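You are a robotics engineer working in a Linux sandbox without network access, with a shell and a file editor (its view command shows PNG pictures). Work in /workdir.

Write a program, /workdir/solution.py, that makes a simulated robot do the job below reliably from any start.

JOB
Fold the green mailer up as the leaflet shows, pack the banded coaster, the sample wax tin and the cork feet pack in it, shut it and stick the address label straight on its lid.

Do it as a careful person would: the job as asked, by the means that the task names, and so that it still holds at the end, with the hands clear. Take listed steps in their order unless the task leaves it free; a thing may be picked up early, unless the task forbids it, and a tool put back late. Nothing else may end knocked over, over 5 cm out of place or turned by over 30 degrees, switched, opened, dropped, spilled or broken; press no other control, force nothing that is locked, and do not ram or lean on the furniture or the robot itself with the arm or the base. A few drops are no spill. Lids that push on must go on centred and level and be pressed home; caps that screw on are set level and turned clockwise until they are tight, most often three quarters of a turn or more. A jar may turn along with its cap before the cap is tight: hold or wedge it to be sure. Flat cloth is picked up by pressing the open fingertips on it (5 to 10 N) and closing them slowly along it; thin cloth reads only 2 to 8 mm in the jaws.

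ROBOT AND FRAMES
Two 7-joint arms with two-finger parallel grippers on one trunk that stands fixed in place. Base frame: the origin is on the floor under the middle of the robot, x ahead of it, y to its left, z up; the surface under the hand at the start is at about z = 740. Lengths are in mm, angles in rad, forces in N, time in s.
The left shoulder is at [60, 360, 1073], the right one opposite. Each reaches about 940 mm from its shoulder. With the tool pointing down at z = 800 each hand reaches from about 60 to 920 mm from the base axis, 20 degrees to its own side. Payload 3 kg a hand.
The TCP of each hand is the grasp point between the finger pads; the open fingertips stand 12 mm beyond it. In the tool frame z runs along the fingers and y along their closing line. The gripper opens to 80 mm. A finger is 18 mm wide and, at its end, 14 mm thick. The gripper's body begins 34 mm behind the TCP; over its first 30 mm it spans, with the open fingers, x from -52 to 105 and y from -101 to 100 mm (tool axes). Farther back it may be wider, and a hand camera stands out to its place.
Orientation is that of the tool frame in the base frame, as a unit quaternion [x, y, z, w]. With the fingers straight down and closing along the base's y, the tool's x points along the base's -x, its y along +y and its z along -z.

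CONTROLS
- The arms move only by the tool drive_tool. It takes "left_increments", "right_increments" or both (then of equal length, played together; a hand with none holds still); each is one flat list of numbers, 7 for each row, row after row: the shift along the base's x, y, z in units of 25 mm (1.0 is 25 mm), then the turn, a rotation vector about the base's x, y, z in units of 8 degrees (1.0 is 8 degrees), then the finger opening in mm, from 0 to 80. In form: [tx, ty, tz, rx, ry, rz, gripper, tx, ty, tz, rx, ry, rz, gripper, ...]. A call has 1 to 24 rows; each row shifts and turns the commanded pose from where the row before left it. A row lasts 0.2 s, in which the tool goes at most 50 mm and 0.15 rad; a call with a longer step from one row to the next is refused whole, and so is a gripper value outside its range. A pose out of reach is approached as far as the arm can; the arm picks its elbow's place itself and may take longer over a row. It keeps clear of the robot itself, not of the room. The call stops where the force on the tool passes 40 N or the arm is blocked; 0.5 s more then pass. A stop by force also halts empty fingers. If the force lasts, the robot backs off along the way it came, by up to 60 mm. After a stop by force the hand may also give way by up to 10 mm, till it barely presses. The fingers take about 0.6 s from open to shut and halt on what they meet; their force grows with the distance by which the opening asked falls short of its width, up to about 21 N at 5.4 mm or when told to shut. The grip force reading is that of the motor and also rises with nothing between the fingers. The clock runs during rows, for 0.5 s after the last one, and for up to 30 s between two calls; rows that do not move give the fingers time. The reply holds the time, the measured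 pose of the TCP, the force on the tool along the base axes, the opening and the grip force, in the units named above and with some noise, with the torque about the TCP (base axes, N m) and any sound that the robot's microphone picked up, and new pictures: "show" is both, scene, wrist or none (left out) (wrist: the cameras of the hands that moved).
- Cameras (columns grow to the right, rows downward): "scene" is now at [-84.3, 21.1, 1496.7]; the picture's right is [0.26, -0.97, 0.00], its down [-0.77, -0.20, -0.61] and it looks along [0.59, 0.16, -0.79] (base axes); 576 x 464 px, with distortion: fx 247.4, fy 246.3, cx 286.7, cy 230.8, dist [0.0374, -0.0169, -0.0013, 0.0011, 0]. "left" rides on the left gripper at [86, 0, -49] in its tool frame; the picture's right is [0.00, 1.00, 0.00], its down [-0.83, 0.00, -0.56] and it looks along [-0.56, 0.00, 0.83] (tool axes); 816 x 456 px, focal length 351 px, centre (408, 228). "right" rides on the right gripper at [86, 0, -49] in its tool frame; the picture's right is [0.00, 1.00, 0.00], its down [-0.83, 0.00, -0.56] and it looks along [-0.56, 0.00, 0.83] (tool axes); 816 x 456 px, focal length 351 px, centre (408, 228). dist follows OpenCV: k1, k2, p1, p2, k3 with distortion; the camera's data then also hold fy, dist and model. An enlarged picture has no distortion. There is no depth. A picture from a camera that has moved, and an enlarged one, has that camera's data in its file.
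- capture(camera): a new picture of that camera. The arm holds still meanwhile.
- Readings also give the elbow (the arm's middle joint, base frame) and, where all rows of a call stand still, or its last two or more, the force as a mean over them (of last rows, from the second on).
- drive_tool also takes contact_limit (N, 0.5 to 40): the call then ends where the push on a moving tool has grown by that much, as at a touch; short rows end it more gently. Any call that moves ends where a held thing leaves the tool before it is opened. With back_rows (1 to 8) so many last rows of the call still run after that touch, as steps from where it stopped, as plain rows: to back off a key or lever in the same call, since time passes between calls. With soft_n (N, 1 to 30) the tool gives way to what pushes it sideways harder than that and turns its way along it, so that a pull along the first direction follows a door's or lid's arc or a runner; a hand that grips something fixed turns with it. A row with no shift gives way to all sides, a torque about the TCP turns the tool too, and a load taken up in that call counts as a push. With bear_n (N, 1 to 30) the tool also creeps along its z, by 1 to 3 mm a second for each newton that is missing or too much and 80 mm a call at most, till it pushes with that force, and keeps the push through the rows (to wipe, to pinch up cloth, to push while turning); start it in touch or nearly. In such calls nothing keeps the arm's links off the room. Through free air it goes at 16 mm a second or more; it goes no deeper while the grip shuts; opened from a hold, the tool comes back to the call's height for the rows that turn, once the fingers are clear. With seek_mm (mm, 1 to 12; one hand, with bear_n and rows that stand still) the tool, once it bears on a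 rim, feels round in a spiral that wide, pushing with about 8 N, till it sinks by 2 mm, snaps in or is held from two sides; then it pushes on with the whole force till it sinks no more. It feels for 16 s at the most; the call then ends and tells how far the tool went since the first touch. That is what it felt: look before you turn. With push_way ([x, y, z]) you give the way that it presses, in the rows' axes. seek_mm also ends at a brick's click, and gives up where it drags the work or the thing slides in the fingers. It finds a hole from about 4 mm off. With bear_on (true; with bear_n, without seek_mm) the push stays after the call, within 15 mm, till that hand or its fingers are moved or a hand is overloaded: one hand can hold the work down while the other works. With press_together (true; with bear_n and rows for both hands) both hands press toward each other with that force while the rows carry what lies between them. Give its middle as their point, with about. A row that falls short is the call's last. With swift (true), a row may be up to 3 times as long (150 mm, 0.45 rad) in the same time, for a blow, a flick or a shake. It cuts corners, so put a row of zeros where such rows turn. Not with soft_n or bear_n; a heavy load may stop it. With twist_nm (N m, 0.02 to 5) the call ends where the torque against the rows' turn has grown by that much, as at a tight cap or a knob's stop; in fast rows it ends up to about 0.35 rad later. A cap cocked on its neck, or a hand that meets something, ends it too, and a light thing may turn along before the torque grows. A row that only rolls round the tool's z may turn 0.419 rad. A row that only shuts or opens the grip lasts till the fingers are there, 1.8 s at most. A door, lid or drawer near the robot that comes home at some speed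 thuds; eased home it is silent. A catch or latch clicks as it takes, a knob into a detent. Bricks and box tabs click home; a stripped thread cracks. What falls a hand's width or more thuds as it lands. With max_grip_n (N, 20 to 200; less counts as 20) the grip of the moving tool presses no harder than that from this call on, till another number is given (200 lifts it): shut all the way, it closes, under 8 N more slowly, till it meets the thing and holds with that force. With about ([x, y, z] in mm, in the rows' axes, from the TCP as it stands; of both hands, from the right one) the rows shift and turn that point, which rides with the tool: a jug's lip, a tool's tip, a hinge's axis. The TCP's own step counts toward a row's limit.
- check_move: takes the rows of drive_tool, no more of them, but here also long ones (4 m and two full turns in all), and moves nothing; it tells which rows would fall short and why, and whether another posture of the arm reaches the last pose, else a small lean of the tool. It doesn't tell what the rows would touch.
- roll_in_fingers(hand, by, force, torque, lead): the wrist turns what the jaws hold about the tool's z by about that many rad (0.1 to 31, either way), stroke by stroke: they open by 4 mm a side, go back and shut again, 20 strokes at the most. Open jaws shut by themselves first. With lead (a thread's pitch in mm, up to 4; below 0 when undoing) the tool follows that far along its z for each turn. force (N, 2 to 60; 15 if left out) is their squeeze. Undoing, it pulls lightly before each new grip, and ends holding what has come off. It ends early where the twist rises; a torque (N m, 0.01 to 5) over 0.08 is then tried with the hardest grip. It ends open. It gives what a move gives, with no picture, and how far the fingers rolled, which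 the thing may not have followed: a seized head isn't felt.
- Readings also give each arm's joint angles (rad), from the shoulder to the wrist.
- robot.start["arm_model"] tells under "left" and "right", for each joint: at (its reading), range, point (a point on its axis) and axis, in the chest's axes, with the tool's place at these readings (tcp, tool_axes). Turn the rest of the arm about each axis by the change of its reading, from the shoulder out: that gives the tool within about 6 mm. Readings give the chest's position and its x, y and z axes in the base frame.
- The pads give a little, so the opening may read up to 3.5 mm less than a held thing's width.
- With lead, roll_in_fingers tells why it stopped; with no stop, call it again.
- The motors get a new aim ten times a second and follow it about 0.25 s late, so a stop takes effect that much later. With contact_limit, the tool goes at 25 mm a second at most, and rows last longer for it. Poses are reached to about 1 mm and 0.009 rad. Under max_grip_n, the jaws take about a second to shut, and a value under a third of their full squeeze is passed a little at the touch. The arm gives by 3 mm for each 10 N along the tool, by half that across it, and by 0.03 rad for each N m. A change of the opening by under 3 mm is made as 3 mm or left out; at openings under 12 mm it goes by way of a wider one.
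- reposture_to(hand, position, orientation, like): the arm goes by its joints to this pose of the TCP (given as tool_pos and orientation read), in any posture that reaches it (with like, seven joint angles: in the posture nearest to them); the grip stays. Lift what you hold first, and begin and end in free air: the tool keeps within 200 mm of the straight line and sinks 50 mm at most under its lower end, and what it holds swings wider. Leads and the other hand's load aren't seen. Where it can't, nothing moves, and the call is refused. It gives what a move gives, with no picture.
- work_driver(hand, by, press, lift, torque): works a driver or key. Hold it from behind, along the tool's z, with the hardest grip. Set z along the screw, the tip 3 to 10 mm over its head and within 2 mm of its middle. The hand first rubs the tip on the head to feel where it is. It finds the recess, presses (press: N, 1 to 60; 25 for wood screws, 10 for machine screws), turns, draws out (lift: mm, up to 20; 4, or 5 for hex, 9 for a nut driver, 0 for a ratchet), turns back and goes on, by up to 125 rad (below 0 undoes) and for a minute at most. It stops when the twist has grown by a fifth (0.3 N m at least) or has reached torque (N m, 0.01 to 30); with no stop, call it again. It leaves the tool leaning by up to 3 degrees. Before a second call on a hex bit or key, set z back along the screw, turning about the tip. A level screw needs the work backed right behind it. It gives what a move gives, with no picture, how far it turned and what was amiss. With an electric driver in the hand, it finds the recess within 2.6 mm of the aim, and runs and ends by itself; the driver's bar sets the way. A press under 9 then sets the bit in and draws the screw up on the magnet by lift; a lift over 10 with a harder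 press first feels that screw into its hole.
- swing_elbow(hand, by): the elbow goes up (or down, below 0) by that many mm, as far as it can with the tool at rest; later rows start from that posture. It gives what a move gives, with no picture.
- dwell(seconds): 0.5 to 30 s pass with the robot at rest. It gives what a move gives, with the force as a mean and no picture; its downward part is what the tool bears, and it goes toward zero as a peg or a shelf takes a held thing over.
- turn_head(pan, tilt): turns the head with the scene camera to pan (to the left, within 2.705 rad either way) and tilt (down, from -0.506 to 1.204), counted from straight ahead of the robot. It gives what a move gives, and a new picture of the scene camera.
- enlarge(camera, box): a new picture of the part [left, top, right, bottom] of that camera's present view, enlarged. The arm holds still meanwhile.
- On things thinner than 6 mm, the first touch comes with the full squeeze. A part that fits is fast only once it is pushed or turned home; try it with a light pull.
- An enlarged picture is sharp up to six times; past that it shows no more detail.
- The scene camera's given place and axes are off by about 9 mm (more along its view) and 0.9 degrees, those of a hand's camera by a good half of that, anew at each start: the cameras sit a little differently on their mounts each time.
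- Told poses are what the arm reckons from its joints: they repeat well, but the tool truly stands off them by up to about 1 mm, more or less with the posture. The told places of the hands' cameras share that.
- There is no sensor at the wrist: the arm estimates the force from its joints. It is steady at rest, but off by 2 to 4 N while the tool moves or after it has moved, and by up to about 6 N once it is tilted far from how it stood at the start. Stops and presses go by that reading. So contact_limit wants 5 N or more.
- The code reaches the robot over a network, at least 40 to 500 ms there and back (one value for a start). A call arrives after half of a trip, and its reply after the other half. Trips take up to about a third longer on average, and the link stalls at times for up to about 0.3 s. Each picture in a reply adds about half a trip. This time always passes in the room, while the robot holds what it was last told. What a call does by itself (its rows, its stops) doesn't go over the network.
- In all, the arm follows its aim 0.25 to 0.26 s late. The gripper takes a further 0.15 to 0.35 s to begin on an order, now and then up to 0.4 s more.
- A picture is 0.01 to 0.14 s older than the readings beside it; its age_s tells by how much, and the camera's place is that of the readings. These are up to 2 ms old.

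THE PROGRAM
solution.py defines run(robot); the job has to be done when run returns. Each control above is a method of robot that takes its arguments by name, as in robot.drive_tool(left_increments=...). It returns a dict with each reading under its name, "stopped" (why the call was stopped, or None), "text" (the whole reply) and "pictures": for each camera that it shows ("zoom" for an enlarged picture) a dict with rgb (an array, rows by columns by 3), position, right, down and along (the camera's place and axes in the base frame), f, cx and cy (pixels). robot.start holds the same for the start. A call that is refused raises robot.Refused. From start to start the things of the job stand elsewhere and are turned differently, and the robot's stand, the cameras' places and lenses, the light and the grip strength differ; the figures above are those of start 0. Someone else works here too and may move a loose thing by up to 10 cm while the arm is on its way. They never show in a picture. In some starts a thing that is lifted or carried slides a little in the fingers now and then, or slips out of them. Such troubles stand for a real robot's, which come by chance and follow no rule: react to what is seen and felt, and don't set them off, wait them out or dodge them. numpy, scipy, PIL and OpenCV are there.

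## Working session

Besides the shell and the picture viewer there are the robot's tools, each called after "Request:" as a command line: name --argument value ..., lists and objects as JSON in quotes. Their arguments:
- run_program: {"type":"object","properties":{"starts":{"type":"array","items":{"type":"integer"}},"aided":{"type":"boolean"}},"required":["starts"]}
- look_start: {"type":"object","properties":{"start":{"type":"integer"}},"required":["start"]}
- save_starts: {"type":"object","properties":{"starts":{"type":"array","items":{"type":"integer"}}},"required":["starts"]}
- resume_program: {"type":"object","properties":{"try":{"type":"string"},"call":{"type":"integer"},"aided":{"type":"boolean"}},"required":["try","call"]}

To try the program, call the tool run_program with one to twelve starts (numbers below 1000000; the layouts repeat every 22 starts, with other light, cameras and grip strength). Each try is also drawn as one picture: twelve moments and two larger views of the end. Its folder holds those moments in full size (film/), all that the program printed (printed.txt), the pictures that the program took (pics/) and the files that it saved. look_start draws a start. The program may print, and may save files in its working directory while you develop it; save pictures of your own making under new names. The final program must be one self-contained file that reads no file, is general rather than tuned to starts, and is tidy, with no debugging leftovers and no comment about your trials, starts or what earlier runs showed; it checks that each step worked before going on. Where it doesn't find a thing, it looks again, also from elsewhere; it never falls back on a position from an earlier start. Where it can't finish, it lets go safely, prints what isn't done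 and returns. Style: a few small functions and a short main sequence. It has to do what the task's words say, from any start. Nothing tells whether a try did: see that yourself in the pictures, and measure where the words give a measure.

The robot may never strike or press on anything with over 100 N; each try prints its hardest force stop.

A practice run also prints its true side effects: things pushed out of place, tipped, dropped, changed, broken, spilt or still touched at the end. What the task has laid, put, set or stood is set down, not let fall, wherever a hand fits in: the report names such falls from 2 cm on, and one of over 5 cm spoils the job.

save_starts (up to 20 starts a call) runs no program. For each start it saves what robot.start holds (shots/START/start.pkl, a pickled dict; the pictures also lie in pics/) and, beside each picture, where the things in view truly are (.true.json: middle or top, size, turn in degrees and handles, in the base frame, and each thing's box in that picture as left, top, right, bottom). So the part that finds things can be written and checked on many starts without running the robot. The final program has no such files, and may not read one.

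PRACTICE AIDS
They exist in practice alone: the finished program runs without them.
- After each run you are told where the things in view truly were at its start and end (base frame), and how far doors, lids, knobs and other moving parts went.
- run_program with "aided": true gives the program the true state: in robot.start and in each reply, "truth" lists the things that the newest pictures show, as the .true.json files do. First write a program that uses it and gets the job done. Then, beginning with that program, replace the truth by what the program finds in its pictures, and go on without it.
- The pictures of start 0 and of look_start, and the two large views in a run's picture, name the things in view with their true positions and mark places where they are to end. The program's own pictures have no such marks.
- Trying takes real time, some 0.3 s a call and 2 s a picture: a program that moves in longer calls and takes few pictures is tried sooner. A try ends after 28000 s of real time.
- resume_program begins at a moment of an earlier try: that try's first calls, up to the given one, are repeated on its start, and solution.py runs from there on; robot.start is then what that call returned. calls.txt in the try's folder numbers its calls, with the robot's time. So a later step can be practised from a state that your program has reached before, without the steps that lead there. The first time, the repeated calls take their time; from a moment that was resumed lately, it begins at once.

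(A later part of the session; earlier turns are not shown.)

```bash
cd /workdir; cat src/b_model.py; cat src/hook.py
```

```text
# ---------------------------------------------------------------- shapes

# Each panel of the blank with its parent and its outline, which begins and ends on its crease.
SPINE = {
    'base': (None, [(-103.2, 63.8), (-103.2, -63.8)]),
    'front': ('base', [(-100.5, -63.8), (-100.5, -130.2), (-10.5, -130.2), (-6, -121.5)]),
    'back': (None, [(100.5, 63.8), (100.5, 131.7)]),
    'lid': ('back', [(92.3, 131.7), (92.3, 256.1)]),
    'tuck': ('lid', [(87.5, 256.1), (87.5, 298), (80, 312), (66, 317.5)])}
EAR = [(99.8, 67.5), (157, 67.5), (159.8, 70.5), (159.8, 113), (135, 126), (99.8, 128.5)]
FLAPS = {
    'front_ear': ('front', [(u, -v) for u, v in EAR[::-1]]),
    'back_ear': ('back', EAR),
    'outer': ('base', [(103.2, -65.5), (170.2, -65.5), (170.2, 65.5), (103.2, 65.5)]),
    'top': ('outer', [(170.2, -61.5), (177.2, -61.5), (177.2, 61.5), (170.2, 61.5)]),
    'inner': ('top', [(177.2, -61.5), (242.3, -58.5), (243.2, -40), (242, 0), (243.2, 40), (242.3, 58.5),
                      (177.2, 61.5)]),
    'wing': ('lid', [(92.2, 134), (105, 137), (120, 146), (135, 163), (150, 188), (150, 229), (92.2, 250)])}


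def mirrored(outline):
    return [(-u, v) for u, v in outline[::-1]]


def part(name, side):
    return name, side * (name in FLAPS)


PANELS = {(name, 0): ((parent, 0), half + mirrored(half)) for name, (parent, half) in SPINE.items()}
PANELS.update({(name, side): (part(parent, side), outline if side == RIGHT else mirrored(outline))
               for side in HAND for name, (parent, outline) in FLAPS.items()})


def mailer_faces(box, angles):
    """Both faces of each panel, counterclockwise as seen from outside the card."""
    moves, faces = {}, []
    for key, (parent, outline) in PANELS.items():
        points = np.c_[outline, [1.45] * len(outline)]
        turn, shift = moves.get(parent, (box.turn, box.origin))
        spin = rot(points[0] - points[-1], angles.get(key, 0))
        turn, shift = moves[key] = turn @ spin, shift + turn @ (points[0] - spin @ points[0])
        points = points @ turn.T + shift
        faces += [points + 1.45 * turn[:, 2], points[::-1] - 1.45 * turn[:, 2]]
    return faces


def mailer_outline(box, angles, count):
    """So many points on each edge of the card."""
    return np.vstack([np.linspace(face, np.roll(face, 1, 0), count, False).reshape(-1, 3)
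                      for face in mailer_faces(box, angles)[::2]])


def block(width, depth, half_height, lift=0):
    corners = vec((1, -1, 0), (1, 1, 0), (-1, 1, 0), (-1, -1, 0)) * (width / 2, depth / 2, 0) + (0, 0, lift)
    low, high = corners - (0, 0, half_height), corners + (0, 0, half_height)
    return [high] + [vec(low[k - 1], low[k], high[k], high[k - 1]) for k in range(4)]


def disc(radius):
    return [radius * vec(*[(cos(angle), sin(angle), 0) for angle in range(0, 360, 15)])]


# Points on the gripper's body, its camera and the wrist, in the tool's axes.
HULL = vec(*[(x, y, z) for x, z in ((-24, -35), (24, -35), (-32, -100), (32, -100)) for y in range(-100, 101, 25)],
           (-53, 0, -47), (70, 0, -49), (110, 0, -49), (110, 0, -88), (-55, 0, -200), (55, 0, -200))

Look = namedtuple('Look', 'image layers height size blur swing least')
LOOKS = {
    'coaster': Look('dark', [(1, block(60, 80, 8)), (0, block(12, 95, 41.5, 49.5))], 8, 62, 15, 45, 0.55),
    'lying coaster': Look('plain', [(1, block(95, 95, 6))], 6, 62, 20, 45, 0.5),
    'tin': Look('gleam', [(0.6, disc(22.3)), (-0.5, disc(19.5))], 16, 30, 4.5, 0, 0.42),
    'cork': Look('red', [(1, block(36, 70, 8))], 8, 50, 20, 90, 0.55),
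    'label': Look('white', [(1, block(76, 114, 0))], 75, 78, 20, 45, 0.7)}


# ---------------------------------------------------------------- room on the table

CELL = 4
GRID = np.dstack([*np.mgrid[100:1000:CELL, -700:700:CELL], np.full((225, 350), TABLE)])

# The x of the table's front and back edge, and how far each spot is from anything and from anything tall.
Table = namedtuple('Table', 'front back room headroom')

# What a piece of work asks of the mailer's place: the margin from its middle to the table's edge, points (u, v)
# with nothing and with nothing tall on them, and how near to a side's shoulder and how far points (0, v) may be.
Needs = namedtuple('Needs', 'margin bare low reaches')
ROLLING = Needs(50, [(243, 90), (243, 115), (205, 140), (165, 170)], [(0, 0)],
                [(RIGHT, -194, 450, 900), (RIGHT, 245, 0, 770), (LEFT, 270, 0, 800), (LEFT, 0, 420, 900)])
WALLING = Needs(100, [(255, 0), (270, 65), (230, 100), (190, 135)], [(0, 0)],
                [(LEFT, 0, 520, 630), (RIGHT, 0, 520, 630)])
CREASING = Needs(85, list(product((185, 230, 278), (40, 85, 125))), [(170, 168), (260, 168), (330, 78), (410, 58)],
                 [(LEFT, 0, 460, 630), (RIGHT, 0, 520, 680)])
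SHUTTING = Needs(100, [(150, 100), (120, 150)], [(175, 65)], [(LEFT, 0, 560, 650), (RIGHT, 0, 530, 630)])


def tidied(shares, holes, specks):
    """A mask of the cells, without holes and specks of these sizes."""
    mask = cv2.morphologyEx(np.uint8(shares > 0.5), cv2.MORPH_CLOSE, np.ones(holes))
    return cv2.morphologyEx(mask, cv2.MORPH_OPEN, np.ones(specks))


def clearance(free):
    """How far each spot is from the nearest one that is not free; below zero within those."""
    return CELL * (cv2.distanceTransform(free, cv2.DIST_L2, 5) - cv2.distanceTransform(1 - free, cv2.DIST_L2, 5))


def best_place(table, box, angles, needs):
    """A place about square to the robot that meets the needs, with room for the card on the way there."""
    def spots(points, share=1):
        x, y, yaw = (start + share * (options - start)).T
        u, v = points[:, :1], points[:, 1:2]
        return np.dstack([x + u * cos(yaw) - v * sin(yaw), y + u * sin(yaw) + v * cos(yaw)])

    def lack(gap, points, share=1, room=table.room):
        return np.maximum(0, gap - View.sample(room, (spots(points, share) - GRID[0, 0, :2])[..., ::-1] / CELL).min(0))

    card = mailer_outline(Frame(np.zeros(3), np.eye(3)), angles, 4)
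    card, start = card[card[:, 2] < 90], np.r_[box.origin[:2], box.yaw]
    options = np.mgrid[0:221:10, -140:141:10, -102:-65:3].reshape(3, -1).T + (table.front + needs.margin, start[1], 0)
    cost = (lack(40, card) / 22) ** 2 + (lack(15, vec(*needs.bare)) / 10) ** 2
    cost += (lack(20, vec(*needs.low), room=table.headroom) / 7) ** 2
    cost += sum((lack(12, card, share) / 2.5) ** 2 for share in (0.25, 0.5, 0.75, 1))
    cost += ((options[:, 2] + 90) / 7) ** 2 + (np.linalg.norm((options - start)[:, :2], axis=1) / 150) ** 2
    for side, v, least, most in needs.reaches:
        reach = np.linalg.norm(spots(vec((0, v)))[0] - (60, -360 * side), axis=1)
        cost += (np.maximum(0, least - reach) / 22) ** 2 + (np.maximum(0, reach - most) / 12) ** 2
    return Frame.flat(*options[cost.argmin()])


# ---------------------------------------------------------------- pictures

WOOD = vec(156, 126, 88)


class View:
    """A picture; errors holds each camera's shift (mm) and turn (degrees) off its told place."""

    def __init__(self, picture, camera, errors):
        self.camera, self.errors, self.focus = camera, errors, picture['f']
        self.position, self.middle = vec(*picture['position']), vec(picture['cx'], picture['cy'])
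        self.axes = np.column_stack([picture['right'], picture['down'], picture['along']])
        rgb = cv2.GaussianBlur(picture['rgb'].astype(np.float32), (0, 0), 0.8) + 6
        red, green, blue = rgb.transpose(2, 0, 1)
        table = (red > 1.05 * green) & (red < 1.55 * green) & (red > 1.4 * blue) & (red > 80)
        if table.mean() > 0.05:
            red, green, blue = (rgb * WOOD / np.median(rgb[table], axis=0)).transpose(2, 0, 1)
        tint, warmth = np.log(green / red), np.log(red / blue)
        self.level = green - red
        self.gleam = np.log(blue / WOOD[2])
        self.green = (tint > 0.2) & (green > blue + 2)
        self.plain = tint < 0.1
        self.wood = (abs(tint + 0.25) < 0.17) & (warmth > 0.36)
        self.red = (tint < -0.62) & (red > 70)
        self.dark = (warmth < 0.3) & (red < 92) & ~self.green
        self.white = (blue > 125) & ~self.green

    def local(self, points):
        error = self.errors[self.camera]
        turn = self.axes @ Rotation.from_rotvec(error[3:], degrees=True).as_matrix()
        return (points - self.position - self.axes @ error[:3]) @ turn

    def flatten(self, local):
        return self.middle + self.focus * local[..., :2] / np.maximum(local[..., 2:], 5)

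    def project(self, points):
        return self.flatten(self.local(points))

    def shows(self, face):
        corners = self.local(face)
        return corners[:, 2].min() > 15 and np.cross(corners, np.roll(corners, -1, 0)).sum(0) @ corners[0] < 0

    def silhouette(self, faces):
        mask = np.zeros(self.level.shape, np.uint8)
        for face in filter(self.shows, faces):
            cv2.fillPoly(mask, [np.int32(self.project(face) * 8)], 1, shift=3)
        return mask

    def misfit(self, faces):
        """How far (mm2) the card reaches out of the faces, and the table into them."""
        scale, mask = self.focus / self.local(faces[0][0])[2], self.silhouette(faces)
        margin, area = np.ones((2 * int(3 * scale) + 1,) * 2), 0
        for colour, own in ((self.green, mask), (self.wood, 1 - mask)):
            patches = cv2.morphologyEx(np.uint8(colour), cv2.MORPH_OPEN, margin)
            pieces = cv2.connectedComponents(patches)[1]
            area += (np.isin(pieces, np.unique(pieces[own & patches > 0])) & (cv2.dilate(own, margin) == 0)).sum()
        return area / scale ** 2

    @staticmethod
    def sample(image, pixels):
        return cv2.remap(image.astype(np.float32), pixels.astype(np.float32), None, cv2.INTER_LINEAR)

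    def bareness(self, place, width):
        """The share of bare table on both sides of a thing of this width."""
        spots = np.dstack(np.meshgrid(np.outer((-1, 1), width / 2 + vec(16, 24, 32)), (-18, 0, 18), 16))
        return self.sample(self.wood, self.project(place.at(spots))).mean()

    def edges(self, faces, reach):
        """Where green meets wood near the outline of the faces.

        Gives the points of the outline as blends of the corners, and for each its pixel and normal.
        """
        corners, blends, first = np.vstack(faces), [], 0
        for face in faces:
            for k in range(len(face) * self.shows(face)):
                count = int(np.linalg.norm(face[k] - face[k - 1]) / 6)
                blends += [(first + (k - 1) % len(face), first + k, (n + 0.5) / count) for n in range(count)]
            first += len(face)
        start, end, share = np.array(blends + [(0, 1, 0)]).T
        blends = np.zeros((len(share), len(corners)))
        blends[range(len(share)), start.astype(int)], blends[range(len(share)), end.astype(int)] = 1 - share, share
        local, flat = self.local(blends @ corners), self.project(corners)
        pixels, scale = self.flatten(local), self.focus / np.maximum(local[:, 2:], 15)
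        normals = (flat[end.astype(int)] - flat[start.astype(int)])[:, ::-1] * (-1, 1)
        normals /= np.linalg.norm(normals, axis=1, keepdims=True) + 1e-6
        steps = np.arange(-reach - 4, reach + 4.1, 0.5)
        lines = pixels[:, None] + (normals * scale)[:, None] * steps[:, None]
        covered = self.sample(self.silhouette(faces), lines)
        level, green, wood = (self.sample(image, lines) for image in (self.level, self.green, self.wood))
        drop = (level[:, :-4] - level[:, 4:])[:, 6:-6]
        best = (drop * green[:, 2:-14] * wood[:, 14:-2] / (1 + (steps[8:-8] / reach) ** 2)).argmax(1) + 8
        rows = np.arange(len(best))[:, None]
        near = best[:, None] + np.arange(-6, 7)
        profile = level[rows, near]
        inside = np.clip((profile - profile[:, -1:]) / np.maximum(profile[:, :1] - profile[:, -1:], 1), 0, 1)
        offset = steps[best] + 0.5 * (inside.sum(1) - 6.5)
        good = (green[rows, near[:, :1]] * wood[rows, near[:, -1:]] > 0.5).all(1) \
            & (covered[:, (steps > 3) & (steps < 5)].max(1) < 0.5) & (covered[:, steps == -3][:, 0] > 0.5)
        return blends[good], (pixels + normals * scale * offset[:, None])[good], (normals / scale)[good]


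def fit_mailer(views, box, angles, loose=(), calibrate=False):
    """The place and the crease angles, and the cameras' errors if asked, that put the outline on the edges."""
    errors = views[0].errors
    guess = np.r_[box.origin[:2], box.yaw, [angles[key] for key in PANELS]]
    spread = np.r_[10, 10, 3, [0.01 if calibrate else 2 if key in loose else 0.8 if angles[key] else 0.4 for key in PANELS]]
    if calibrate:
        guess = np.r_[guess, np.zeros(18)]
        spread = np.r_[spread, 3, 3, 6, 0.3, 0.3, 0.3, [1.5, 1.5, 4, 0.15, 0.15, 0.15] * 2]

    def faces(numbers):
        if calibrate:
            errors.update(zip(('scene', 'left', 'right'), numbers[-18:].reshape(3, 6)))
        return mailer_faces(Frame.flat(*numbers[:3]), dict(zip(PANELS, numbers[3:])))

    def misses(numbers):
        corners = np.vstack(faces(numbers))
        return np.concatenate([((view.project(blends @ corners) - pixels) * normals).sum(1)
                               for view, (blends, pixels, normals) in zip(views, edges)])

    numbers = guess.copy()
    for reach in (14, 10, 6, 4, 3, 2):
        edges = [view.edges(faces(numbers), reach) for view in views]
        miss = misses(numbers)
        rates = np.column_stack([(misses(numbers + step) - miss) / 0.01 for step in 0.01 * np.diag(spread)])
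        change = np.zeros(len(numbers))
        for _ in range(6):
            weights = 1 / (1 + ((miss + rates @ change) / (0.25 * reach)) ** 2)
            normal = (rates.T * weights) @ rates + np.eye(len(numbers))
            change = -np.linalg.solve(normal, (rates.T * weights) @ miss + (numbers - guess) / spread)
        numbers = numbers + change * spread
    faces(numbers)
    return Frame.flat(*numbers[:3]), dict(zip(PANELS, numbers[3:]))


def search(view, image, layers, place, turns, reach, size, step, blur):
    """The place near a given one where a thing's drawing matches the image best, both cast on its plane.

    The drawing is made of layers: (shade, faces in the thing's frame).
    """
    def contrast(picture):
        return picture - cv2.GaussianBlur(picture, (0, 0), blur / step)

    inner, outer = int(size / step), int((size + reach) / step)
    grid = np.dstack([*np.mgrid[-outer:outer + 1, -outer:outer + 1] * step, np.zeros((2 * outer + 1,) * 2)])
    plan, eye = contrast(view.sample(image, view.project(place.at(grid)))), place.local(view.position)
    plan[::2] += 0.02  # a faint grain keeps blank parts from matching by chance
    found = []
    for turn in turns:
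        drawing = np.zeros((6 * inner + 3,) * 2, np.float32)
        for shade, faces in layers:
            for face in faces:
                rays = face @ rot(UP, turn).T - eye
                cast = eye - rays * eye[2] / np.minimum(rays[:, 2:], -20)
                cv2.fillPoly(drawing, [np.int32(np.round(3 * (cast[:, 1::-1] / step + inner) + 1))], shade)
        pattern = contrast(cv2.resize(drawing, (2 * inner + 1,) * 2, interpolation=cv2.INTER_AREA))
        _, score, _, (column, row) = cv2.minMaxLoc(cv2.matchTemplate(plan, pattern, cv2.TM_CCOEFF_NORMED))
        found.append((score, turn, grid[row + inner, column + inner]))
    score, turn, shift = max(found, key=lambda item: item[0])
    return place.moved(shift, turn), score


def spot(view, look, place, reach):
    """Where near this place a loose thing stands in a picture, and how well it matches (up to 1)."""
    place, swing = place.moved((0, 0, look.height)), look.swing

    def match(guess, reach, step, notch):
        turns = notch * np.arange(-(swing // notch), swing // notch + 1)
        return search(view, getattr(view, look.image), look.layers, guess, turns, reach, look.size, step, look.blur)

    tall = look.layers[-1][1][0][0, 2]
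    count = int(reach * tall / np.linalg.norm(view.position - place.origin) / 10) + 1
    tiles = (np.arange(count) * 2 + 1) * reach / count - reach
    place, score = max((match(place.moved((u, v, 0)), reach / count + 3, 1.5, 9) for u in tiles for v in tiles),
                       key=lambda item: item[1])
    for step, notch in ((1.5, 4), (1, 1.5), (0.7, 0.5)):
        swing = min(swing, 4 * notch)
        place, score = match(place, 10 * step, step, notch)
    return place.moved((0, 0, -look.height)), score




import sys, pickle, os
from PIL import Image
np.set_printoptions(precision=1, suppress=True, linewidth=200)
class Dev:
    """stands between the program and the robot: logs, keeps truth and pictures"""
    def __init__(s, robot):
        s.robot = robot; s.Refused = robot.Refused; s.mock = getattr(robot, 'mock', 0) is True; s.calls = 0; s.n = 0; s.things = {}; s.views = []; s.zs = 0; s.pics = []; s.box = None
        s.log = open('log.txt', 'w', buffering=1); sys.stdout = s.log
        s.start = robot.start
        if 'time' not in s.start: s.start = dict(robot.dwell(seconds=0.5)); s.calls = 1
        s.start = dict(s.start, arm_model=robot.start.get('arm_model') or ARM_MODEL); s.r = s.start; s.note(s.start)
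    def note(s, r):
        s.n += 1
        if 'time' in r: s.r = r
        for x in r.get('truth') or []: s.things[x['name'].replace('green mailer ', '')] = dict(x, t=s.n)
    def where(s):
        f = sys._getframe(2); out = []
        while f and f.f_code.co_name not in ('run', '_run', 'main'):
            if 'self' not in f.f_locals and 's' not in f.f_locals and f.f_code.co_name not in ('attempt', '<lambda>', 'work', 'g', 'resumed'): out.append((f.f_code.co_name, f.f_lineno - f.f_code.co_firstlineno))
            f = f.f_back
        return out
    def __getattr__(s, name):
        def call(**kw):
            w = s.where(); tag = '/'.join(n for n, _ in w[::-1][:2]) + (':%d' % w[::-1][:2][-1][1] if w else '')
            if s.mock: s.robot.tag = tag
            try: r = getattr(s.robot, name)(**kw)
            except s.Refused as e: print('REFUSED', tag, name, str(e)[:120], np.round(kw.get('like', 0), 2).tolist()); raise
            s.calls += 1; s.note(r)
            if name == 'turn_head': s.scene = r['pictures']['scene']
            if name in ('capture', 'enlarge'): s.pics.append((kw['camera'], list(r['pictures'].values())[0]))
            if name in ('drive_tool', 'reposture_to'):
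                extra = [l[:170] for l in r['text'].split('\n') if l and not l.startswith(('time', 'left_', 'right_', 'chest', 'head', 'left joints', 'right joints', 'stops so', 'truth'))]
                if extra: print('#%d NOTE' % s.calls, tag, extra)
                if not s.mock:
                    k = s.calls; watch = name == 'drive_tool' and (r['stopped'] or any(n in WATCH for n, _ in w))
                    if watch: s.snap('scene')
                    print('%s%d' % ('#' if watch else '~', k), tag, s.line(watch), '\t', r['left_joint angles'], r['right_joint angles'])
                    if watch and EYES and EYES.box and (r['stopped'] or any(n in ZOOM or '%s:%d' % (n, l) in ZOOM for n, l in w)): s.zoom(tag)
            return r
        return call
    def line(s, truth=True):
        r = s.r; M = s.box.turn if s.box else np.eye(3); out = ''
        if truth:
            t = s.things.get('green mailer', {})
            out = '| ' + s.angles() + ' | %s %s %s%s' % ([int(x) for x in t.get('centre', [])], t.get('yaw'), t.get('tilt'), '' if t.get('t') == s.n else '?')
        return out + ''.join(' %s %s %s' % (h[0].upper(), (M.T @ r[h + '_contact_force']).round().astype(int), r[h + '_grip_width']) for h in HAND.values())
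    def angles(s):
        T = s.things
        for w, k in (('back wall', 'left back ear'), ('back wall', 'right back ear'), ('front wall', 'left front ear'), ('front wall', 'right front ear')):
            e = T.get(k)
            if e and e['t'] == s.n and T.get(w, {}).get('t') != s.n and T['green mailer']['tilt'] < 2:
                a = vec(*e['axis']); a *= np.sign(a[2]); a = rot(UP, -T['green mailer']['yaw']) @ a; T[w] = dict(now=np.degrees(np.arctan2(a[2], a[1] * (1 if 'back' in w else -1))), t=s.n)
        return ' '.join(''.join(w[0] for w in k.split()).upper() + '=%.0f' % v['now'] for k, v in sorted(T.items()) if 'now' in v and v['t'] == s.n and abs(v['now']) > 1.5)
    def snap(s, cam, box=None):
        r = s.robot.enlarge(camera=cam, box=box) if box else s.robot.capture(camera=cam); s.calls += 1; s.note(r)
        if cam == 'scene' and not box: s.scene = r['pictures'][cam]
        return r['pictures']['zoom' if box else cam]
    def window(s, half):
        p = s.scene; d = EYES.box.origin + (30, 0, 50) - p['position']; z = d @ p['along']
        x, y = p['cx'] + p['f'] * (d @ p['right']) / z, p['cy'] + p['f'] * (d @ p['down']) / z
        return [int(x - half * 1.24), int(y - half), int(x + half * 1.24), int(y + half)]
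    def zoom(s, name):
        im = s.snap('scene', s.window(75))['rgb'].copy(); s.zs += 1; cv2.putText(im, name, (5, 22), 0, 0.6, (255, 255, 0), 2); Image.fromarray(im).save('z%02d.png' % s.zs)
    def true_box(s, prior):
        T = {k: v for k, v in s.things.items() if s.mock or v['t'] > s.fresh}; A = []; B = []; t = T.get('green mailer'); yaw = t['yaw'] if t else None
        if t and t['tilt'] < 3: A.append((0, 0)); B.append(t['centre'][:2])
        for k, a in {'left outer wall': (-103.2, 0), 'right outer wall': (103.2, 0), 'front wall': (0, -63.8), 'back wall': (0, 63.8)}.items():
            if 'pivot' in T.get(k, {}): A.append(a); B.append(T[k]['pivot'][:2])
        if len(A) < 2 and yaw is None or not A: return None
        A = np.array(A, float); B = np.array(B, float); a = A - A.mean(0); b = B - B.mean(0)
        if len(A) > 1:
            y = np.degrees(np.arctan2((a[:, 0] * b[:, 1] - a[:, 1] * b[:, 0]).sum(), (a * b).sum())); yaw = y if yaw is None else np.clip(y, yaw - 0.5, yaw + 0.5)
        s.box = Frame.flat(*(B.mean(0) - rot(UP, yaw)[:2, :2] @ A.mean(0)), yaw)
        return s.box
EYES = None; TRIES = 3; RESUME = None
NAME = {k: (('', 'right ', 'left ')[k[1]] + dict(base='base', front='front wall', back='back wall', lid='lid', tuck='tuck flap', front_ear='front ear', back_ear='back ear', outer='outer wall', top='wall top', inner='inner wall', wing='lid wing')[k[0]]) for k in PANELS}
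def state_of(e): return dict(errors={k: v.round(3).tolist() for k, v in e.errors.items()}, box=e.box and [*map(float, e.box.origin[:2].round(2)), round(float(e.box.yaw), 2)], angles={k: round(float(v), 1) for k, v in e.angles.items()}, table=e.table and [round(float(x)) for x in e.table[:2]])
def spy(name):
    f = getattr(Eyes, name)
    def g(e, *a, **kw):
        D = DEV; SCORES.clear(); D.pics = []; D.fresh = n0 = D.n; k = D.calls; before = state_of(e); w = D.where(); tag = '/'.join(n for n, _ in w[::-1][:2]); res = None; text = ''
        try: res = f(e, *a, **kw); return res
        finally:
            T = {a: b for a, b in D.things.items() if b['t'] > n0}
            if name == 'locate':
                t = D.true_box(None); D.box = e.box; text = 'at %s ' % state_of(e)['box']
                if t: text += 'err %s ' % np.r_[t.local(e.box.origin)[:2], e.box.yaw - t.yaw]
                text += 'mis %.0f ' % View(D.pics[0][1], 'scene', e.errors).misfit(mailer_faces(e.box, e.seen))
                for c in PANELS:
                    tr = T.get(NAME[c], {}).get('now')
                    if (abs(e.seen[c]) > 3 or abs(tr or 0) > 3) and not (abs(e.seen[c] - 90) < 4 and abs((tr or 90) - 90) < 3 and c[0] not in ('wing', 'lid', 'tuck', 'front', 'back')): text += ''.join(w[0] for w in NAME[c].split()).upper() + ('=%.0f' % e.seen[c] if tr is None else '%.0f' % tr + ('(%.0f)' % e.seen[c] if abs(tr - e.seen[c]) > 3 else '')) + ' '
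            elif name == 'lies_inside': text = '%s %s' % (a[0], res)
            elif name == 'label_on_lid': text = str(res and np.array(res))
            elif res is not None:
                res = res[0] if name == 'find' else res
                t = T.get(dict(coaster='coaster stand', tin='sample wax tin', cork='cork feet pack', label='address label')[a[0]]); text = '%s %s %.0f' % (a[0], res.origin[:2], res.yaw)
                if t: text += ' err %s %.1f' % (res.origin[:2] - t['centre'][:2], (res.yaw - t['yaw'] + 45) % 90 - 45)
            print('@%d' % k, tag, name, text, '' if name == 'locate' else 'score %s' % np.round(SCORES, 2).tolist())
            D.views.append(dict(call=k, fn=name, args=[x if not isinstance(x, Frame) else [*x.origin[:2], x.yaw] for x in a], kw=kw, before=before, where=w, things=T, r={a: b for a, b in D.r.items() if a not in ('pictures', 'truth', 'text')},
                pics=[(c, dict(p, rgb=cv2.imencode('.png', p['rgb'])[1])) for c, p in D.pics]))
            pickle.dump(D.views, open('views.pkl', 'wb'))
    setattr(Eyes, name, g)
for _n in ('locate', 'find', 'refine', 'lies_inside', 'label_on_lid'): spy(_n)
SCORES = []; _spot = spot
def spot(*a):
    r = _spot(*a); SCORES.append(r[1]); return r
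_best_grip = best_grip
def best_grip(rig, eyes, name, place, view):
    g = _best_grip(rig, eyes, name, place, view); p = grip_poses(place, g)[1]; print('GRIP', name, g[1:5], 'z', (100 * p[1][:, 2]).round(), 'x', (100 * p[1][:, 0]).round(), 'crowd %.0f' % eyes.crowding(p)); return g
_attempt = attempt
def attempt(rig, eyes, step, details):
    global EYES
    EYES = eyes; k = [i for i, x in enumerate(STEPS) if x[1] is step and list(x[2:]) == list(details)][0]; count = [0]
    print('STEP %d call %d t=%.0f' % (k, DEV.calls, DEV.r['time']), step.__name__, '\t', state_of(eyes))
    def work(*a):
        count[0] += 1
        try: return step(*a)
        except Snag as e:
            if eyes.box: DEV.snap('scene'); print('SNAG', DEV.calls, e, DEV.line()); DEV.zoom('snag')
            if count[0] >= TRIES: raise Quit()
            raise
    return _attempt(rig, eyes, step if step is survey else work, details)
class Quit(Exception): pass
def PREP(rig, e, S, k):
    if k > 1:
        e.chart()
        if S.get('table'): e.table = e.table._replace(front=S['table'][0], back=S['table'][1])
def resumed(robot):
    global EYES
    k, S = RESUME; rig = Rig(robot); EYES = e = Eyes(rig)
    e.errors.update({a: vec(*b) for a, b in S['errors'].items()}); e.box = Frame.flat(*S['box']); e.angles = {**e.angles, **S['angles']}; e.seen = dict(e.angles); PREP(rig, e, S, k)
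    for _, step, *details in STEPS[k:]:
        if not attempt(rig, e, step, details): return
_run = run
def run(robot):
    global DEV
    DEV = Dev(robot)
    try: (main if 'main' in globals() else resumed if RESUME else _run)(DEV)
    except Quit: pass
    print('END t=%.0f calls=%d' % (DEV.r['time'], DEV.calls))
WATCH = ZOOM = ()
ARM_MODEL={'left': {'at': [0.02251, -0.51714, -0.01833, 2.57995, -0.01012, 1.07896, 0.01187], 'range': [[-2.86234, 2.86234], [-1.72788, 1.72788], [-2.86234, 2.86234], [0.10472, 3.03687], [-2.86234, 2.86234], [-0.57596, 3.12414], [-3.64774, 2.07694]], 'point': [[60.0, 360.0, 0.0], [60.0, 360.0, 0.0], [-96.2, 363.5, 274.7], [-24.5, 363.4, 315.5], [352.9, 359.9, 206.8], [352.9, 359.9, 206.8], [440.9, 358.9, 99.7]], 'axis': [[0.0, 0.0, -1.0], [0.0225, 0.9997, 0.0], [0.4942, -0.0111, -0.8693], [0.0066, 0.9999, -0.009], [-0.8813, 0.0101, 0.4724], [0.0113, 0.9999, -0.0001], [0.0001, 0.0001, 1.0]], 'slides': [False, False, False, False, False, False, False], 'tcp': [440.9, 358.9, -0.3], 'tool_axes': [[-1.0, -0.0005, 0.0001], [-0.0005, 1.0, -0.0001], [-0.0001, -0.0001, -1.0]]}, 'right': {'at': [0.40823, 0.44733, 0.08133, 1.41564, -0.03665, 1.28002, 0.49236], 'range': [[-2.86234, 2.86234], [-1.72788, 1.72788], [-2.86234, 2.86234], [0.10472, 3.03687], [-2.86234, 2.86234], [-0.57596, 3.12414], [-3.64774, 2.07694]], 'point': [[60.0, -360.0, 0.0], [60.0, -360.0, 0.0], [185.4, -305.7, 284.9], [250.8, -270.1, 249.3], [597.3, -87.8, 218.3], [597.3, -87.8, 218.3], [674.9, -46.2, 111.3]], 'axis': [[0.0, 0.0, 1.0], [-0.3971, 0.9178, 0.0], [0.397, 0.1717, 0.9016], [-0.4629, 0.8857, 0.0351], [0.8444, 0.4527, -0.2866], [-0.4725, 0.8813, 0.0], [0.0, 0.0, -1.0]], 'slides': [False, False, False, False, False, False, False], 'tcp': [674.9, -46.2, 11.3], 'tool_axes': [[-1.0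, 0.0002, 0.0], [0.0002, 1.0, 0.0], [0.0, 0.0, -1.0]]}}
```

```bash
cd /workdir; cat dev/mock.py; cat mock.sh; cat log.sh; cat res.sh; cat src/mock_eyes.py
```

```text
"""dry run: python3 dev/mock.py layouts [file]; reports reach, arm gaps and clutter"""
import sys,io,os,numpy as np,contextlib,traceback
sys.path.insert(0,'/workdir/dev')
from arm import *
from data import SURVEY
def rz(d): return Rot.from_euler('z',d,degrees=True).as_matrix()
def solid(t,tent=False):
    a,b,c=t['size']; z0,z1=t['foot_top_z']
    g=np.array([(x,y,z) for x in np.linspace(-a/2,a/2,int(a/12)+2) for y in np.linspace(-b/2,b/2,int(b/12)+2) for z in np.linspace(0,z1-z0,int((z1-z0)/12)+2)])
    if tent: g=g[abs(abs(g[:,1])-(b/2)*(1-g[:,2]/c))<7]
    else: g=g[(abs(g[:,0])>a/2-1)|(abs(g[:,1])>b/2-1)|(g[:,2]>z1-z0-1)]
    return g@rz(t['yaw']).T+np.array([*t['centre'][:2],z0])
def parts(w):
    return {'f+':(-9,9,w/2,w/2+14,-10,12),'f-':(-9,9,-w/2-14,-w/2,-10,12),'F+':(-10,10,w/2,w/2+24,-36,-10),'F-':(-10,10,-w/2-24,-w/2,-36,-10),
       'body':(-23,23,-101,101,-60,-35),'Body':(-31,31,-101,101,-103,-60),'block':(-53,-30,-17,17,-86,-47),'cam':(30,110,-15,15,-88,-49)}
for _m in MOD.values(): _m['rng']=_m['rng']+[0.08,-0.08]
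def mn(h,p,R,q,n=12):
    q=np.array(q,float); m=MOD[h]
    for it in range(n):
        P,A,t,T=fk(h,q); e=np.r_[(p-t)/300,Rot.from_matrix(R@T.T).as_rotvec()]
        if np.linalg.norm(e)<1e-4: break
        J=np.vstack([np.cross(A,t-P).T/300,A.T]); d=J.T@np.linalg.solve(J@J.T+1e-4*np.eye(6),e)
        out=(q+d<m['rng'][:,0])|(q+d>m['rng'][:,1])
        if out.any(): J[:,out]=0; d=J.T@np.linalg.solve(J@J.T+1e-3*np.eye(6),e)
        q=np.clip(q+d*min(1,0.3/max(1e-9,abs(d).max())),*m['rng'].T)
    return q,np.linalg.norm(e)*300
class Refused(Exception): pass
class Mock:
    Refused=Refused; mock=True
    def __init__(s,k):
        S=SURVEY[k]; s.k=k; s.T={n:dict(t,name=n) for n,t in S['things'].items()}; s.st=S['start']; s.tag='start'; s.bad={}; s.t=0; s.n=0
        s.q={h:np.array(s.st[h+'_joint angles']) for h in MOD}; s.cmd={h:fk(h,s.q[h])[2:] for h in MOD}; s.w={h:80. for h in MOD}
        T=s.T; s.C={'leaf':solid(T['mailer leaflet'],True),'feed':solid(T['label feeder']),'stand':solid(T['coaster stand']),'coas':solid(dict(T['coaster stand'],size=[14,96,99],foot_top_z=[740,839])),
          'tin':solid(T['sample wax tin']),'cork':solid(T['cork feet pack']),'label':solid(T['address label'])}
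        s.back=[792,792,892,892,792,890,792,892,892,840,940,940][k]; s.card=None
        s.start=dict(s.reply(),arm_model=AM)
    def reply(s,**kw):
        r={'stopped':None,'text':'','time':s.t,'chest position':[0,0,1073],'chest axes':np.eye(3).tolist(),'truth':list(s.T.values()),'head pan, tilt':[0,0.9],'pictures':{},**kw}; s.n+=1
        for h,q in s.q.items():
            P,A,t,T=fk(h,q); r.update({h+'_tool_pos':t.tolist(),h+'_orientation':Rot.from_matrix(T).as_quat().tolist(),h+'_contact_force':[0,0,0],h+'_moment':[0,0,0],h+'_grip_width':s.width(h),h+'_grasp_force':0,h+'_joint angles':q.round(3).tolist()})
        return r
    def width(s,h):
        f=sys._getframe()
        while f:
            L=f.f_locals
            if h=='left' and s.w[h]==0 and f.f_code.co_name=='pick' and 'grip' in L:
                s.C.pop(L['name'][:4],None); return L['grip'].width-1
            if h=='left' and f.f_code.co_name=='over_mailer': return 11
            f=f.f_back
        return 71.6 if s.w[h]==70 else max(s.w[h],2.5)
    def flag(s,kind,v):
        k=(s.tag,kind); s.bad[k]=min(s.bad.get(k,1e9),v)
    def check(s,hands):
        g=gap(s.q['left'],s.q['right'])[0]
        if g[0]<5: s.flag('gap:'+g[1]+'/'+g[2],g[0])
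        for h in hands:
            q=s.q[h]; P,A,t,T=fk(h,q); K=caps(h,q); m=np.minimum(q-MOD[h]['rng'][:,0],MOD[h]['rng'][:,1]-q)
            if m.min()<0.03 and s.driving: s.flag(h[0]+':j%d'%(m.argmin()+1),m.min())
            sv=np.linalg.svd(np.vstack([np.cross(A,t-P).T/300,A.T]))[1][-1]
            if sv<0.13 and s.driving: s.flag(h[0]+':sing',sv)
            r=np.linalg.norm(P[5]-P[1])
            if r<300 and s.driving: s.flag(h[0]+':r',r)
            B=np.array(list(parts(s.w[h]).values()),float); names=list(parts(0))
            low=min(min(a[2],b[2])-r for n,(a,b,r) in K.items() if n not in('body','cam','fing','base'))
            low=min(low,min((t+T@[x,y,z])[2] for b in B[4:] for x in b[:2] for y in b[2:4] for z in b[4:]))
            own=min((segd(*K[a][:2],*K[b][:2])-K[a][2]-K[b][2],a+'/'+b) for a in ('base','sh','upper') for b in ('wrist','l6','l7','body','cam'))
            if own[0]<5: s.flag(h[0]+':own '+own[1],own[0])
            if low<745: s.flag(h[0]+':table',low-740)
            far=max(max(max(a[0],b[0])+r for n,(a,b,r) in K.items() if n not in('body','cam','fing','base')),max((t+T@[x,y,z])[0] for b in B for x in b[:2] for y in b[2:4] for z in b[4:]))
            if far>s.back+4: s.flag(h[0]+':WALL',s.back+14-far)
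            for n,X in {**s.C,**({'card':s.card} if s.card is not None and s.tag[:2] in ('6.','7.','8.') else {})}.items():
                if np.linalg.norm(X.mean(0)-t)>650: continue
                L=(X-t)@T; d=np.maximum(B[:,None,::2]-L,L-B[:,None,1::2]); d=(np.linalg.norm(np.maximum(d,0),axis=2)+np.minimum(d.max(2),0)).min(1); best=(d.min(),names[d.argmin()])
                for c in ('elbow','fore','bulge','wrist','l6','l7'):
                    a,b,r=K[c]; u=np.clip((X-a)@(b-a)/((b-a)@(b-a)),0,1)[:,None]; best=min(best,(np.linalg.norm(X-a-u*(b-a),axis=1).min()-r,c))
                if best[0]<(10 if n!='card' else 4) and not (best[1][0] in 'fF' and best[1]!='fore' and ('pick' in s.tag or 'take_label' in s.tag)): s.flag(h[0]+':'+n+'/'+best[1],best[0])
    def drive_tool(s,left_increments=None,right_increments=None,**kw):
        s.driving=True; R={h:np.reshape(x,(-1,7)) for h,x in (('left',left_increments),('right',right_increments)) if x}; n=max(map(len,R.values())); assert n<=24
        for i in range(n):
            for h,rows in R.items():
                r=rows[i]; p,Q=s.cmd[h]; assert np.linalg.norm(r[:3])<=2.001 and np.linalg.norm(r[3:6])*np.radians(8)<=0.1501 and 0<=r[6]<=80
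                s.cmd[h]=p+25*r[:3],Rot.from_rotvec(np.radians(8*r[3:6])).as_matrix()@Q; s.w[h]=r[6]
                s.q[h],e=mn(h,*s.cmd[h],s.q[h])
                if e>2: s.flag(h[0]+':MISS',-e)
            if any(abs(rows[i][:6]).max()>0 for rows in R.values()) and (i%2 or i==n-1): s.check(R)
        s.t+=0.2*n+0.5
        return s.reply(**({'heard':'click, click'} if 'bear_n' in kw else {}))
    def reposture_to(s,hand,position,orientation,like):
        s.driving=False; R=Rot.from_quat(orientation).as_matrix(); q,e=mn(hand,np.array(position),R,like,40); q0=s.q[hand]; p0=fk(hand,q0)[2]; p=np.array(position)
        if e>2: raise Refused('no posture')
        for u in np.linspace(0,1,12)[1:]:
            s.q[hand]=q0+(q-q0)*u; t=fk(hand,s.q[hand])[2]; (t[2]>min(p[2],p0[2])-60 and s.check([hand])); a=np.clip((t-p0)@(p-p0)/max(1,(p-p0)@(p-p0)),0,1); off=np.linalg.norm(t-p0-a*(p-p0))
            if off>300: s.flag(hand[0]+':swing',-off)
            if t[2]<min(p[2],p0[2])-150 and s.n>4: s.flag(hand[0]+':sink',t[2]-min(p[2],p0[2]))
        s.cmd[hand]=p,R; s.t+=3; return s.reply()
    def dwell(s,seconds): s.t+=seconds; return s.reply()
    def turn_head(s,pan,tilt): return s.capture('scene')
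    def pic(s): return dict(rgb=np.zeros((8,8,3),np.uint8),position=np.array([0,0,1500.]),right=np.array([0,-1,0.]),down=np.array([-1,0,0.]),along=np.array([0,0,-1.]),f=250,cx=200,cy=200)
    def capture(s,camera): return s.reply(pictures={camera:s.pic()})
    def enlarge(s,camera,box): return s.reply(pictures={'zoom':s.pic()})
def one(k,src,steps):
    m=Mock(k if isinstance(k,int) else 2); ns={}; err=''; m.steps=steps; m.notes=[]
    if not isinstance(k,int): m.T['green mailer']=dict(centre=k[:2],yaw=k[2]); m.C={}; m.back=k[0]+400
    try: exec(compile(src,'solution.py','exec'),ns); ns['run'](m)
    except Exception: err=traceback.format_exc()[-500:]
    by={}
    for (tag,kind),v in m.bad.items():
        if tag[0].isdigit(): by.setdefault(tag,[]).append('%s %.*f'%(kind,2*(':j' in kind or 'sing' in kind),v))
    return 'L%s %s '%(k,' '.join(m.notes))+'; '.join('%s> %s'%(t,', '.join(v)) for t,v in by.items())+('\n'+err if err else '')
if __name__=='__main__':
    import multiprocessing as mp
    ks=list(SURVEY) if sys.argv[1]=='all' else eval('['+sys.argv[1]+']'); src=''.join(open('/workdir/src/'+f).read() for f in ('a_base.py','b_model.py','b_eyes.py','c_steps.py','mock_eyes.py'))
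    steps=eval('['+sys.argv[2]+']') if len(sys.argv)>2 else range(1,20)
    with mp.Pool(2) as P:
        for r in P.starmap(one,[(k,src,steps) for k in ks]): print(r)
#!/bin/bash
# mock.sh layouts|all steps
OMP_NUM_THREADS=1 python3 /workdir/dev/mock.py "${1:-all}" $2 | sed -E 's/prepare_side\/?//g; s/raise_walls\/?//g; s/first_wall\/?//g; s/second_wall\/?//g; s/crease_/c_/g' | grep -v '^$'
#!/bin/bash
# log.sh [n-th last runs] [width] [pattern]
for d in $(ls -d /workdir/runs/* | tail -${1:-1}); do echo $d; grep -v '^~' $d/log.txt | cut -f1 | grep -E "${3:-.}" | sed -E 's/prepare_side/prep/g; s/raise_walls/rw/g; s/first_wall/w1/g; s/second_wall/w2/g; s/crease_/c_/g' | cut -c1-${2:-200}; done
#!/bin/bash
# res.sh RUNDIR-prefix STEP [extra]: dev build that resumes at that step; prints the call
d=$(ls -d /workdir/runs/$1* | head -1); l=$(grep "^STEP $2 " $d/log.txt | tail -1)
echo "RESUME = ($2, $(echo "$l" | cut -f2))" > /workdir/src/r.py; shift; shift; /workdir/mk.sh w.py r.py "$@"
n=$(grep '^END' $d/log.txt | sed -E 's/.*calls=//'); c=$(echo "$l" | cut -d' ' -f4); t=$(tail -1 $d/calls.txt | cut -d' ' -f1)
echo $(basename $d) call $((c + t - n))

import sys
RealEyes = Eyes
class Blind:
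    def bareness(s, *a): return 1
class Eyes:
    crowding = RealEyes.crowding
    def __init__(s, rig):
        s.rig = rig; T = s.T = rig.robot.T; m = T['green mailer']; s.box = Frame.flat(*m['centre'][:2], m['yaw']); s.angles = dict.fromkeys(PANELS, 0)
        s.seen = dict(s.angles); s.n = 0; s.back = rig.robot.back; s.edge = np.clip(s.back - 556, m['centre'][0] - 200, m['centre'][0] - 130); s.chart()
    def locate(s, side=RIGHT, **a): s.angles.update({part(n, side): v for n, v in a.items()}); s.rig.robot.m.card = mailer_outline(s.box, s.angles, 14); return s.box
    def demand(s, *a, **k): pass
    def recheck(s): pass
    def stayed(s): return True
    def find(s, name):
        t = s.T[dict(coaster='coaster stand', tin='sample wax tin', cork='cork feet pack', label='address label')[name]]
        yaw = -90 if name == 'tin' else (t['yaw'] + 90 * (name == 'cork') + 180) % 180 - 180
        return Frame.flat(*t['centre'][:2], yaw), Blind()
    def chart(s, names=()):
        T = s.T; free = np.ones(GRID.shape[:2], np.uint8); tall = free * 0
        for n in ['mailer leaflet', 'label feeder', 'coaster stand'] + [dict(tin='sample wax tin', cork='cork feet pack')[x] for x in names if x != 'coaster']:
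            t = T[n]; L = Frame.flat(*t['centre'][:2], t['yaw']).local(GRID); a, b = t['size'][:2]
            if s.rig.robot.C: free[(np.hypot(L[..., 0], L[..., 1]) < 23) if 'tin' in n else (abs(L[..., 0]) < a / 2) & (abs(L[..., 1]) < b / 2)] = 0
            if 'leaf' in n: tall = 1 - free
        free[GRID[..., 0] > s.back] = 0
        s.table = Table(s.edge, s.back, clearance(free), clearance(1 - tall))
    def refine(s, name, place): return place
    def label_on_lid(s): s.n += 1; return (0, 0, 0) if s.n > 1 else None
    def lies_inside(s, name): return True
class Tagged:
    def __init__(s, m): s.m = m
    def __getattr__(s, n):
        f = sys._getframe(1); out = []
        while f and f.f_code.co_name not in ('run', '_run', 'main'):
            if 'self' not in f.f_locals and 's' not in f.f_locals and f.f_code.co_name not in ('attempt', '<lambda>'): out.append((f.f_code.co_name, f.f_lineno - f.f_code.co_firstlineno))
            f = f.f_back
        w = out[::-1][:2]
        s.m.tag = STAGE + '/'.join(n for n, _ in w) + (':%d' % w[-1][1] if w else '')
        return getattr(s.m, n)
STAGE = ''
_bp = best_place
def best_place(*a):
    b = _bp(*a); NOTES.append('(%d,%d,%d)' % (*b.origin[:2], round(b.yaw))); return b
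_bg = best_grip
def best_grip(rig, eyes, name, place, view):
    g = _bg(rig, eyes, name, place, view); z = grip_poses(place, g)[1][1]
    if g.turn and name != 'tin' or z[2, 2] > -0.999: NOTES.append('%s t%d p%d r%d' % (name, g.turn, g.pitch, round(np.degrees(np.arcsin(abs(z[2, 1]))))))
    return g
def run(robot):
    global NOTES
    NOTES = robot.notes
    global STAGE
    rig = Rig(Tagged(robot)); let_go(rig); eyes = Eyes(rig)
    for k, (_, step, *d) in enumerate(STEPS):
        if k in robot.steps:
            if k in (6, 7, 8):
                for side in HAND: eyes.locate(side, front=89, back=89, **WALL)
            if k == 11 and hasattr(robot, 'lid'): eyes.seen['lid', 0] = robot.lid
            STAGE = '%d.' % k; step(rig, eyes, *d)
```

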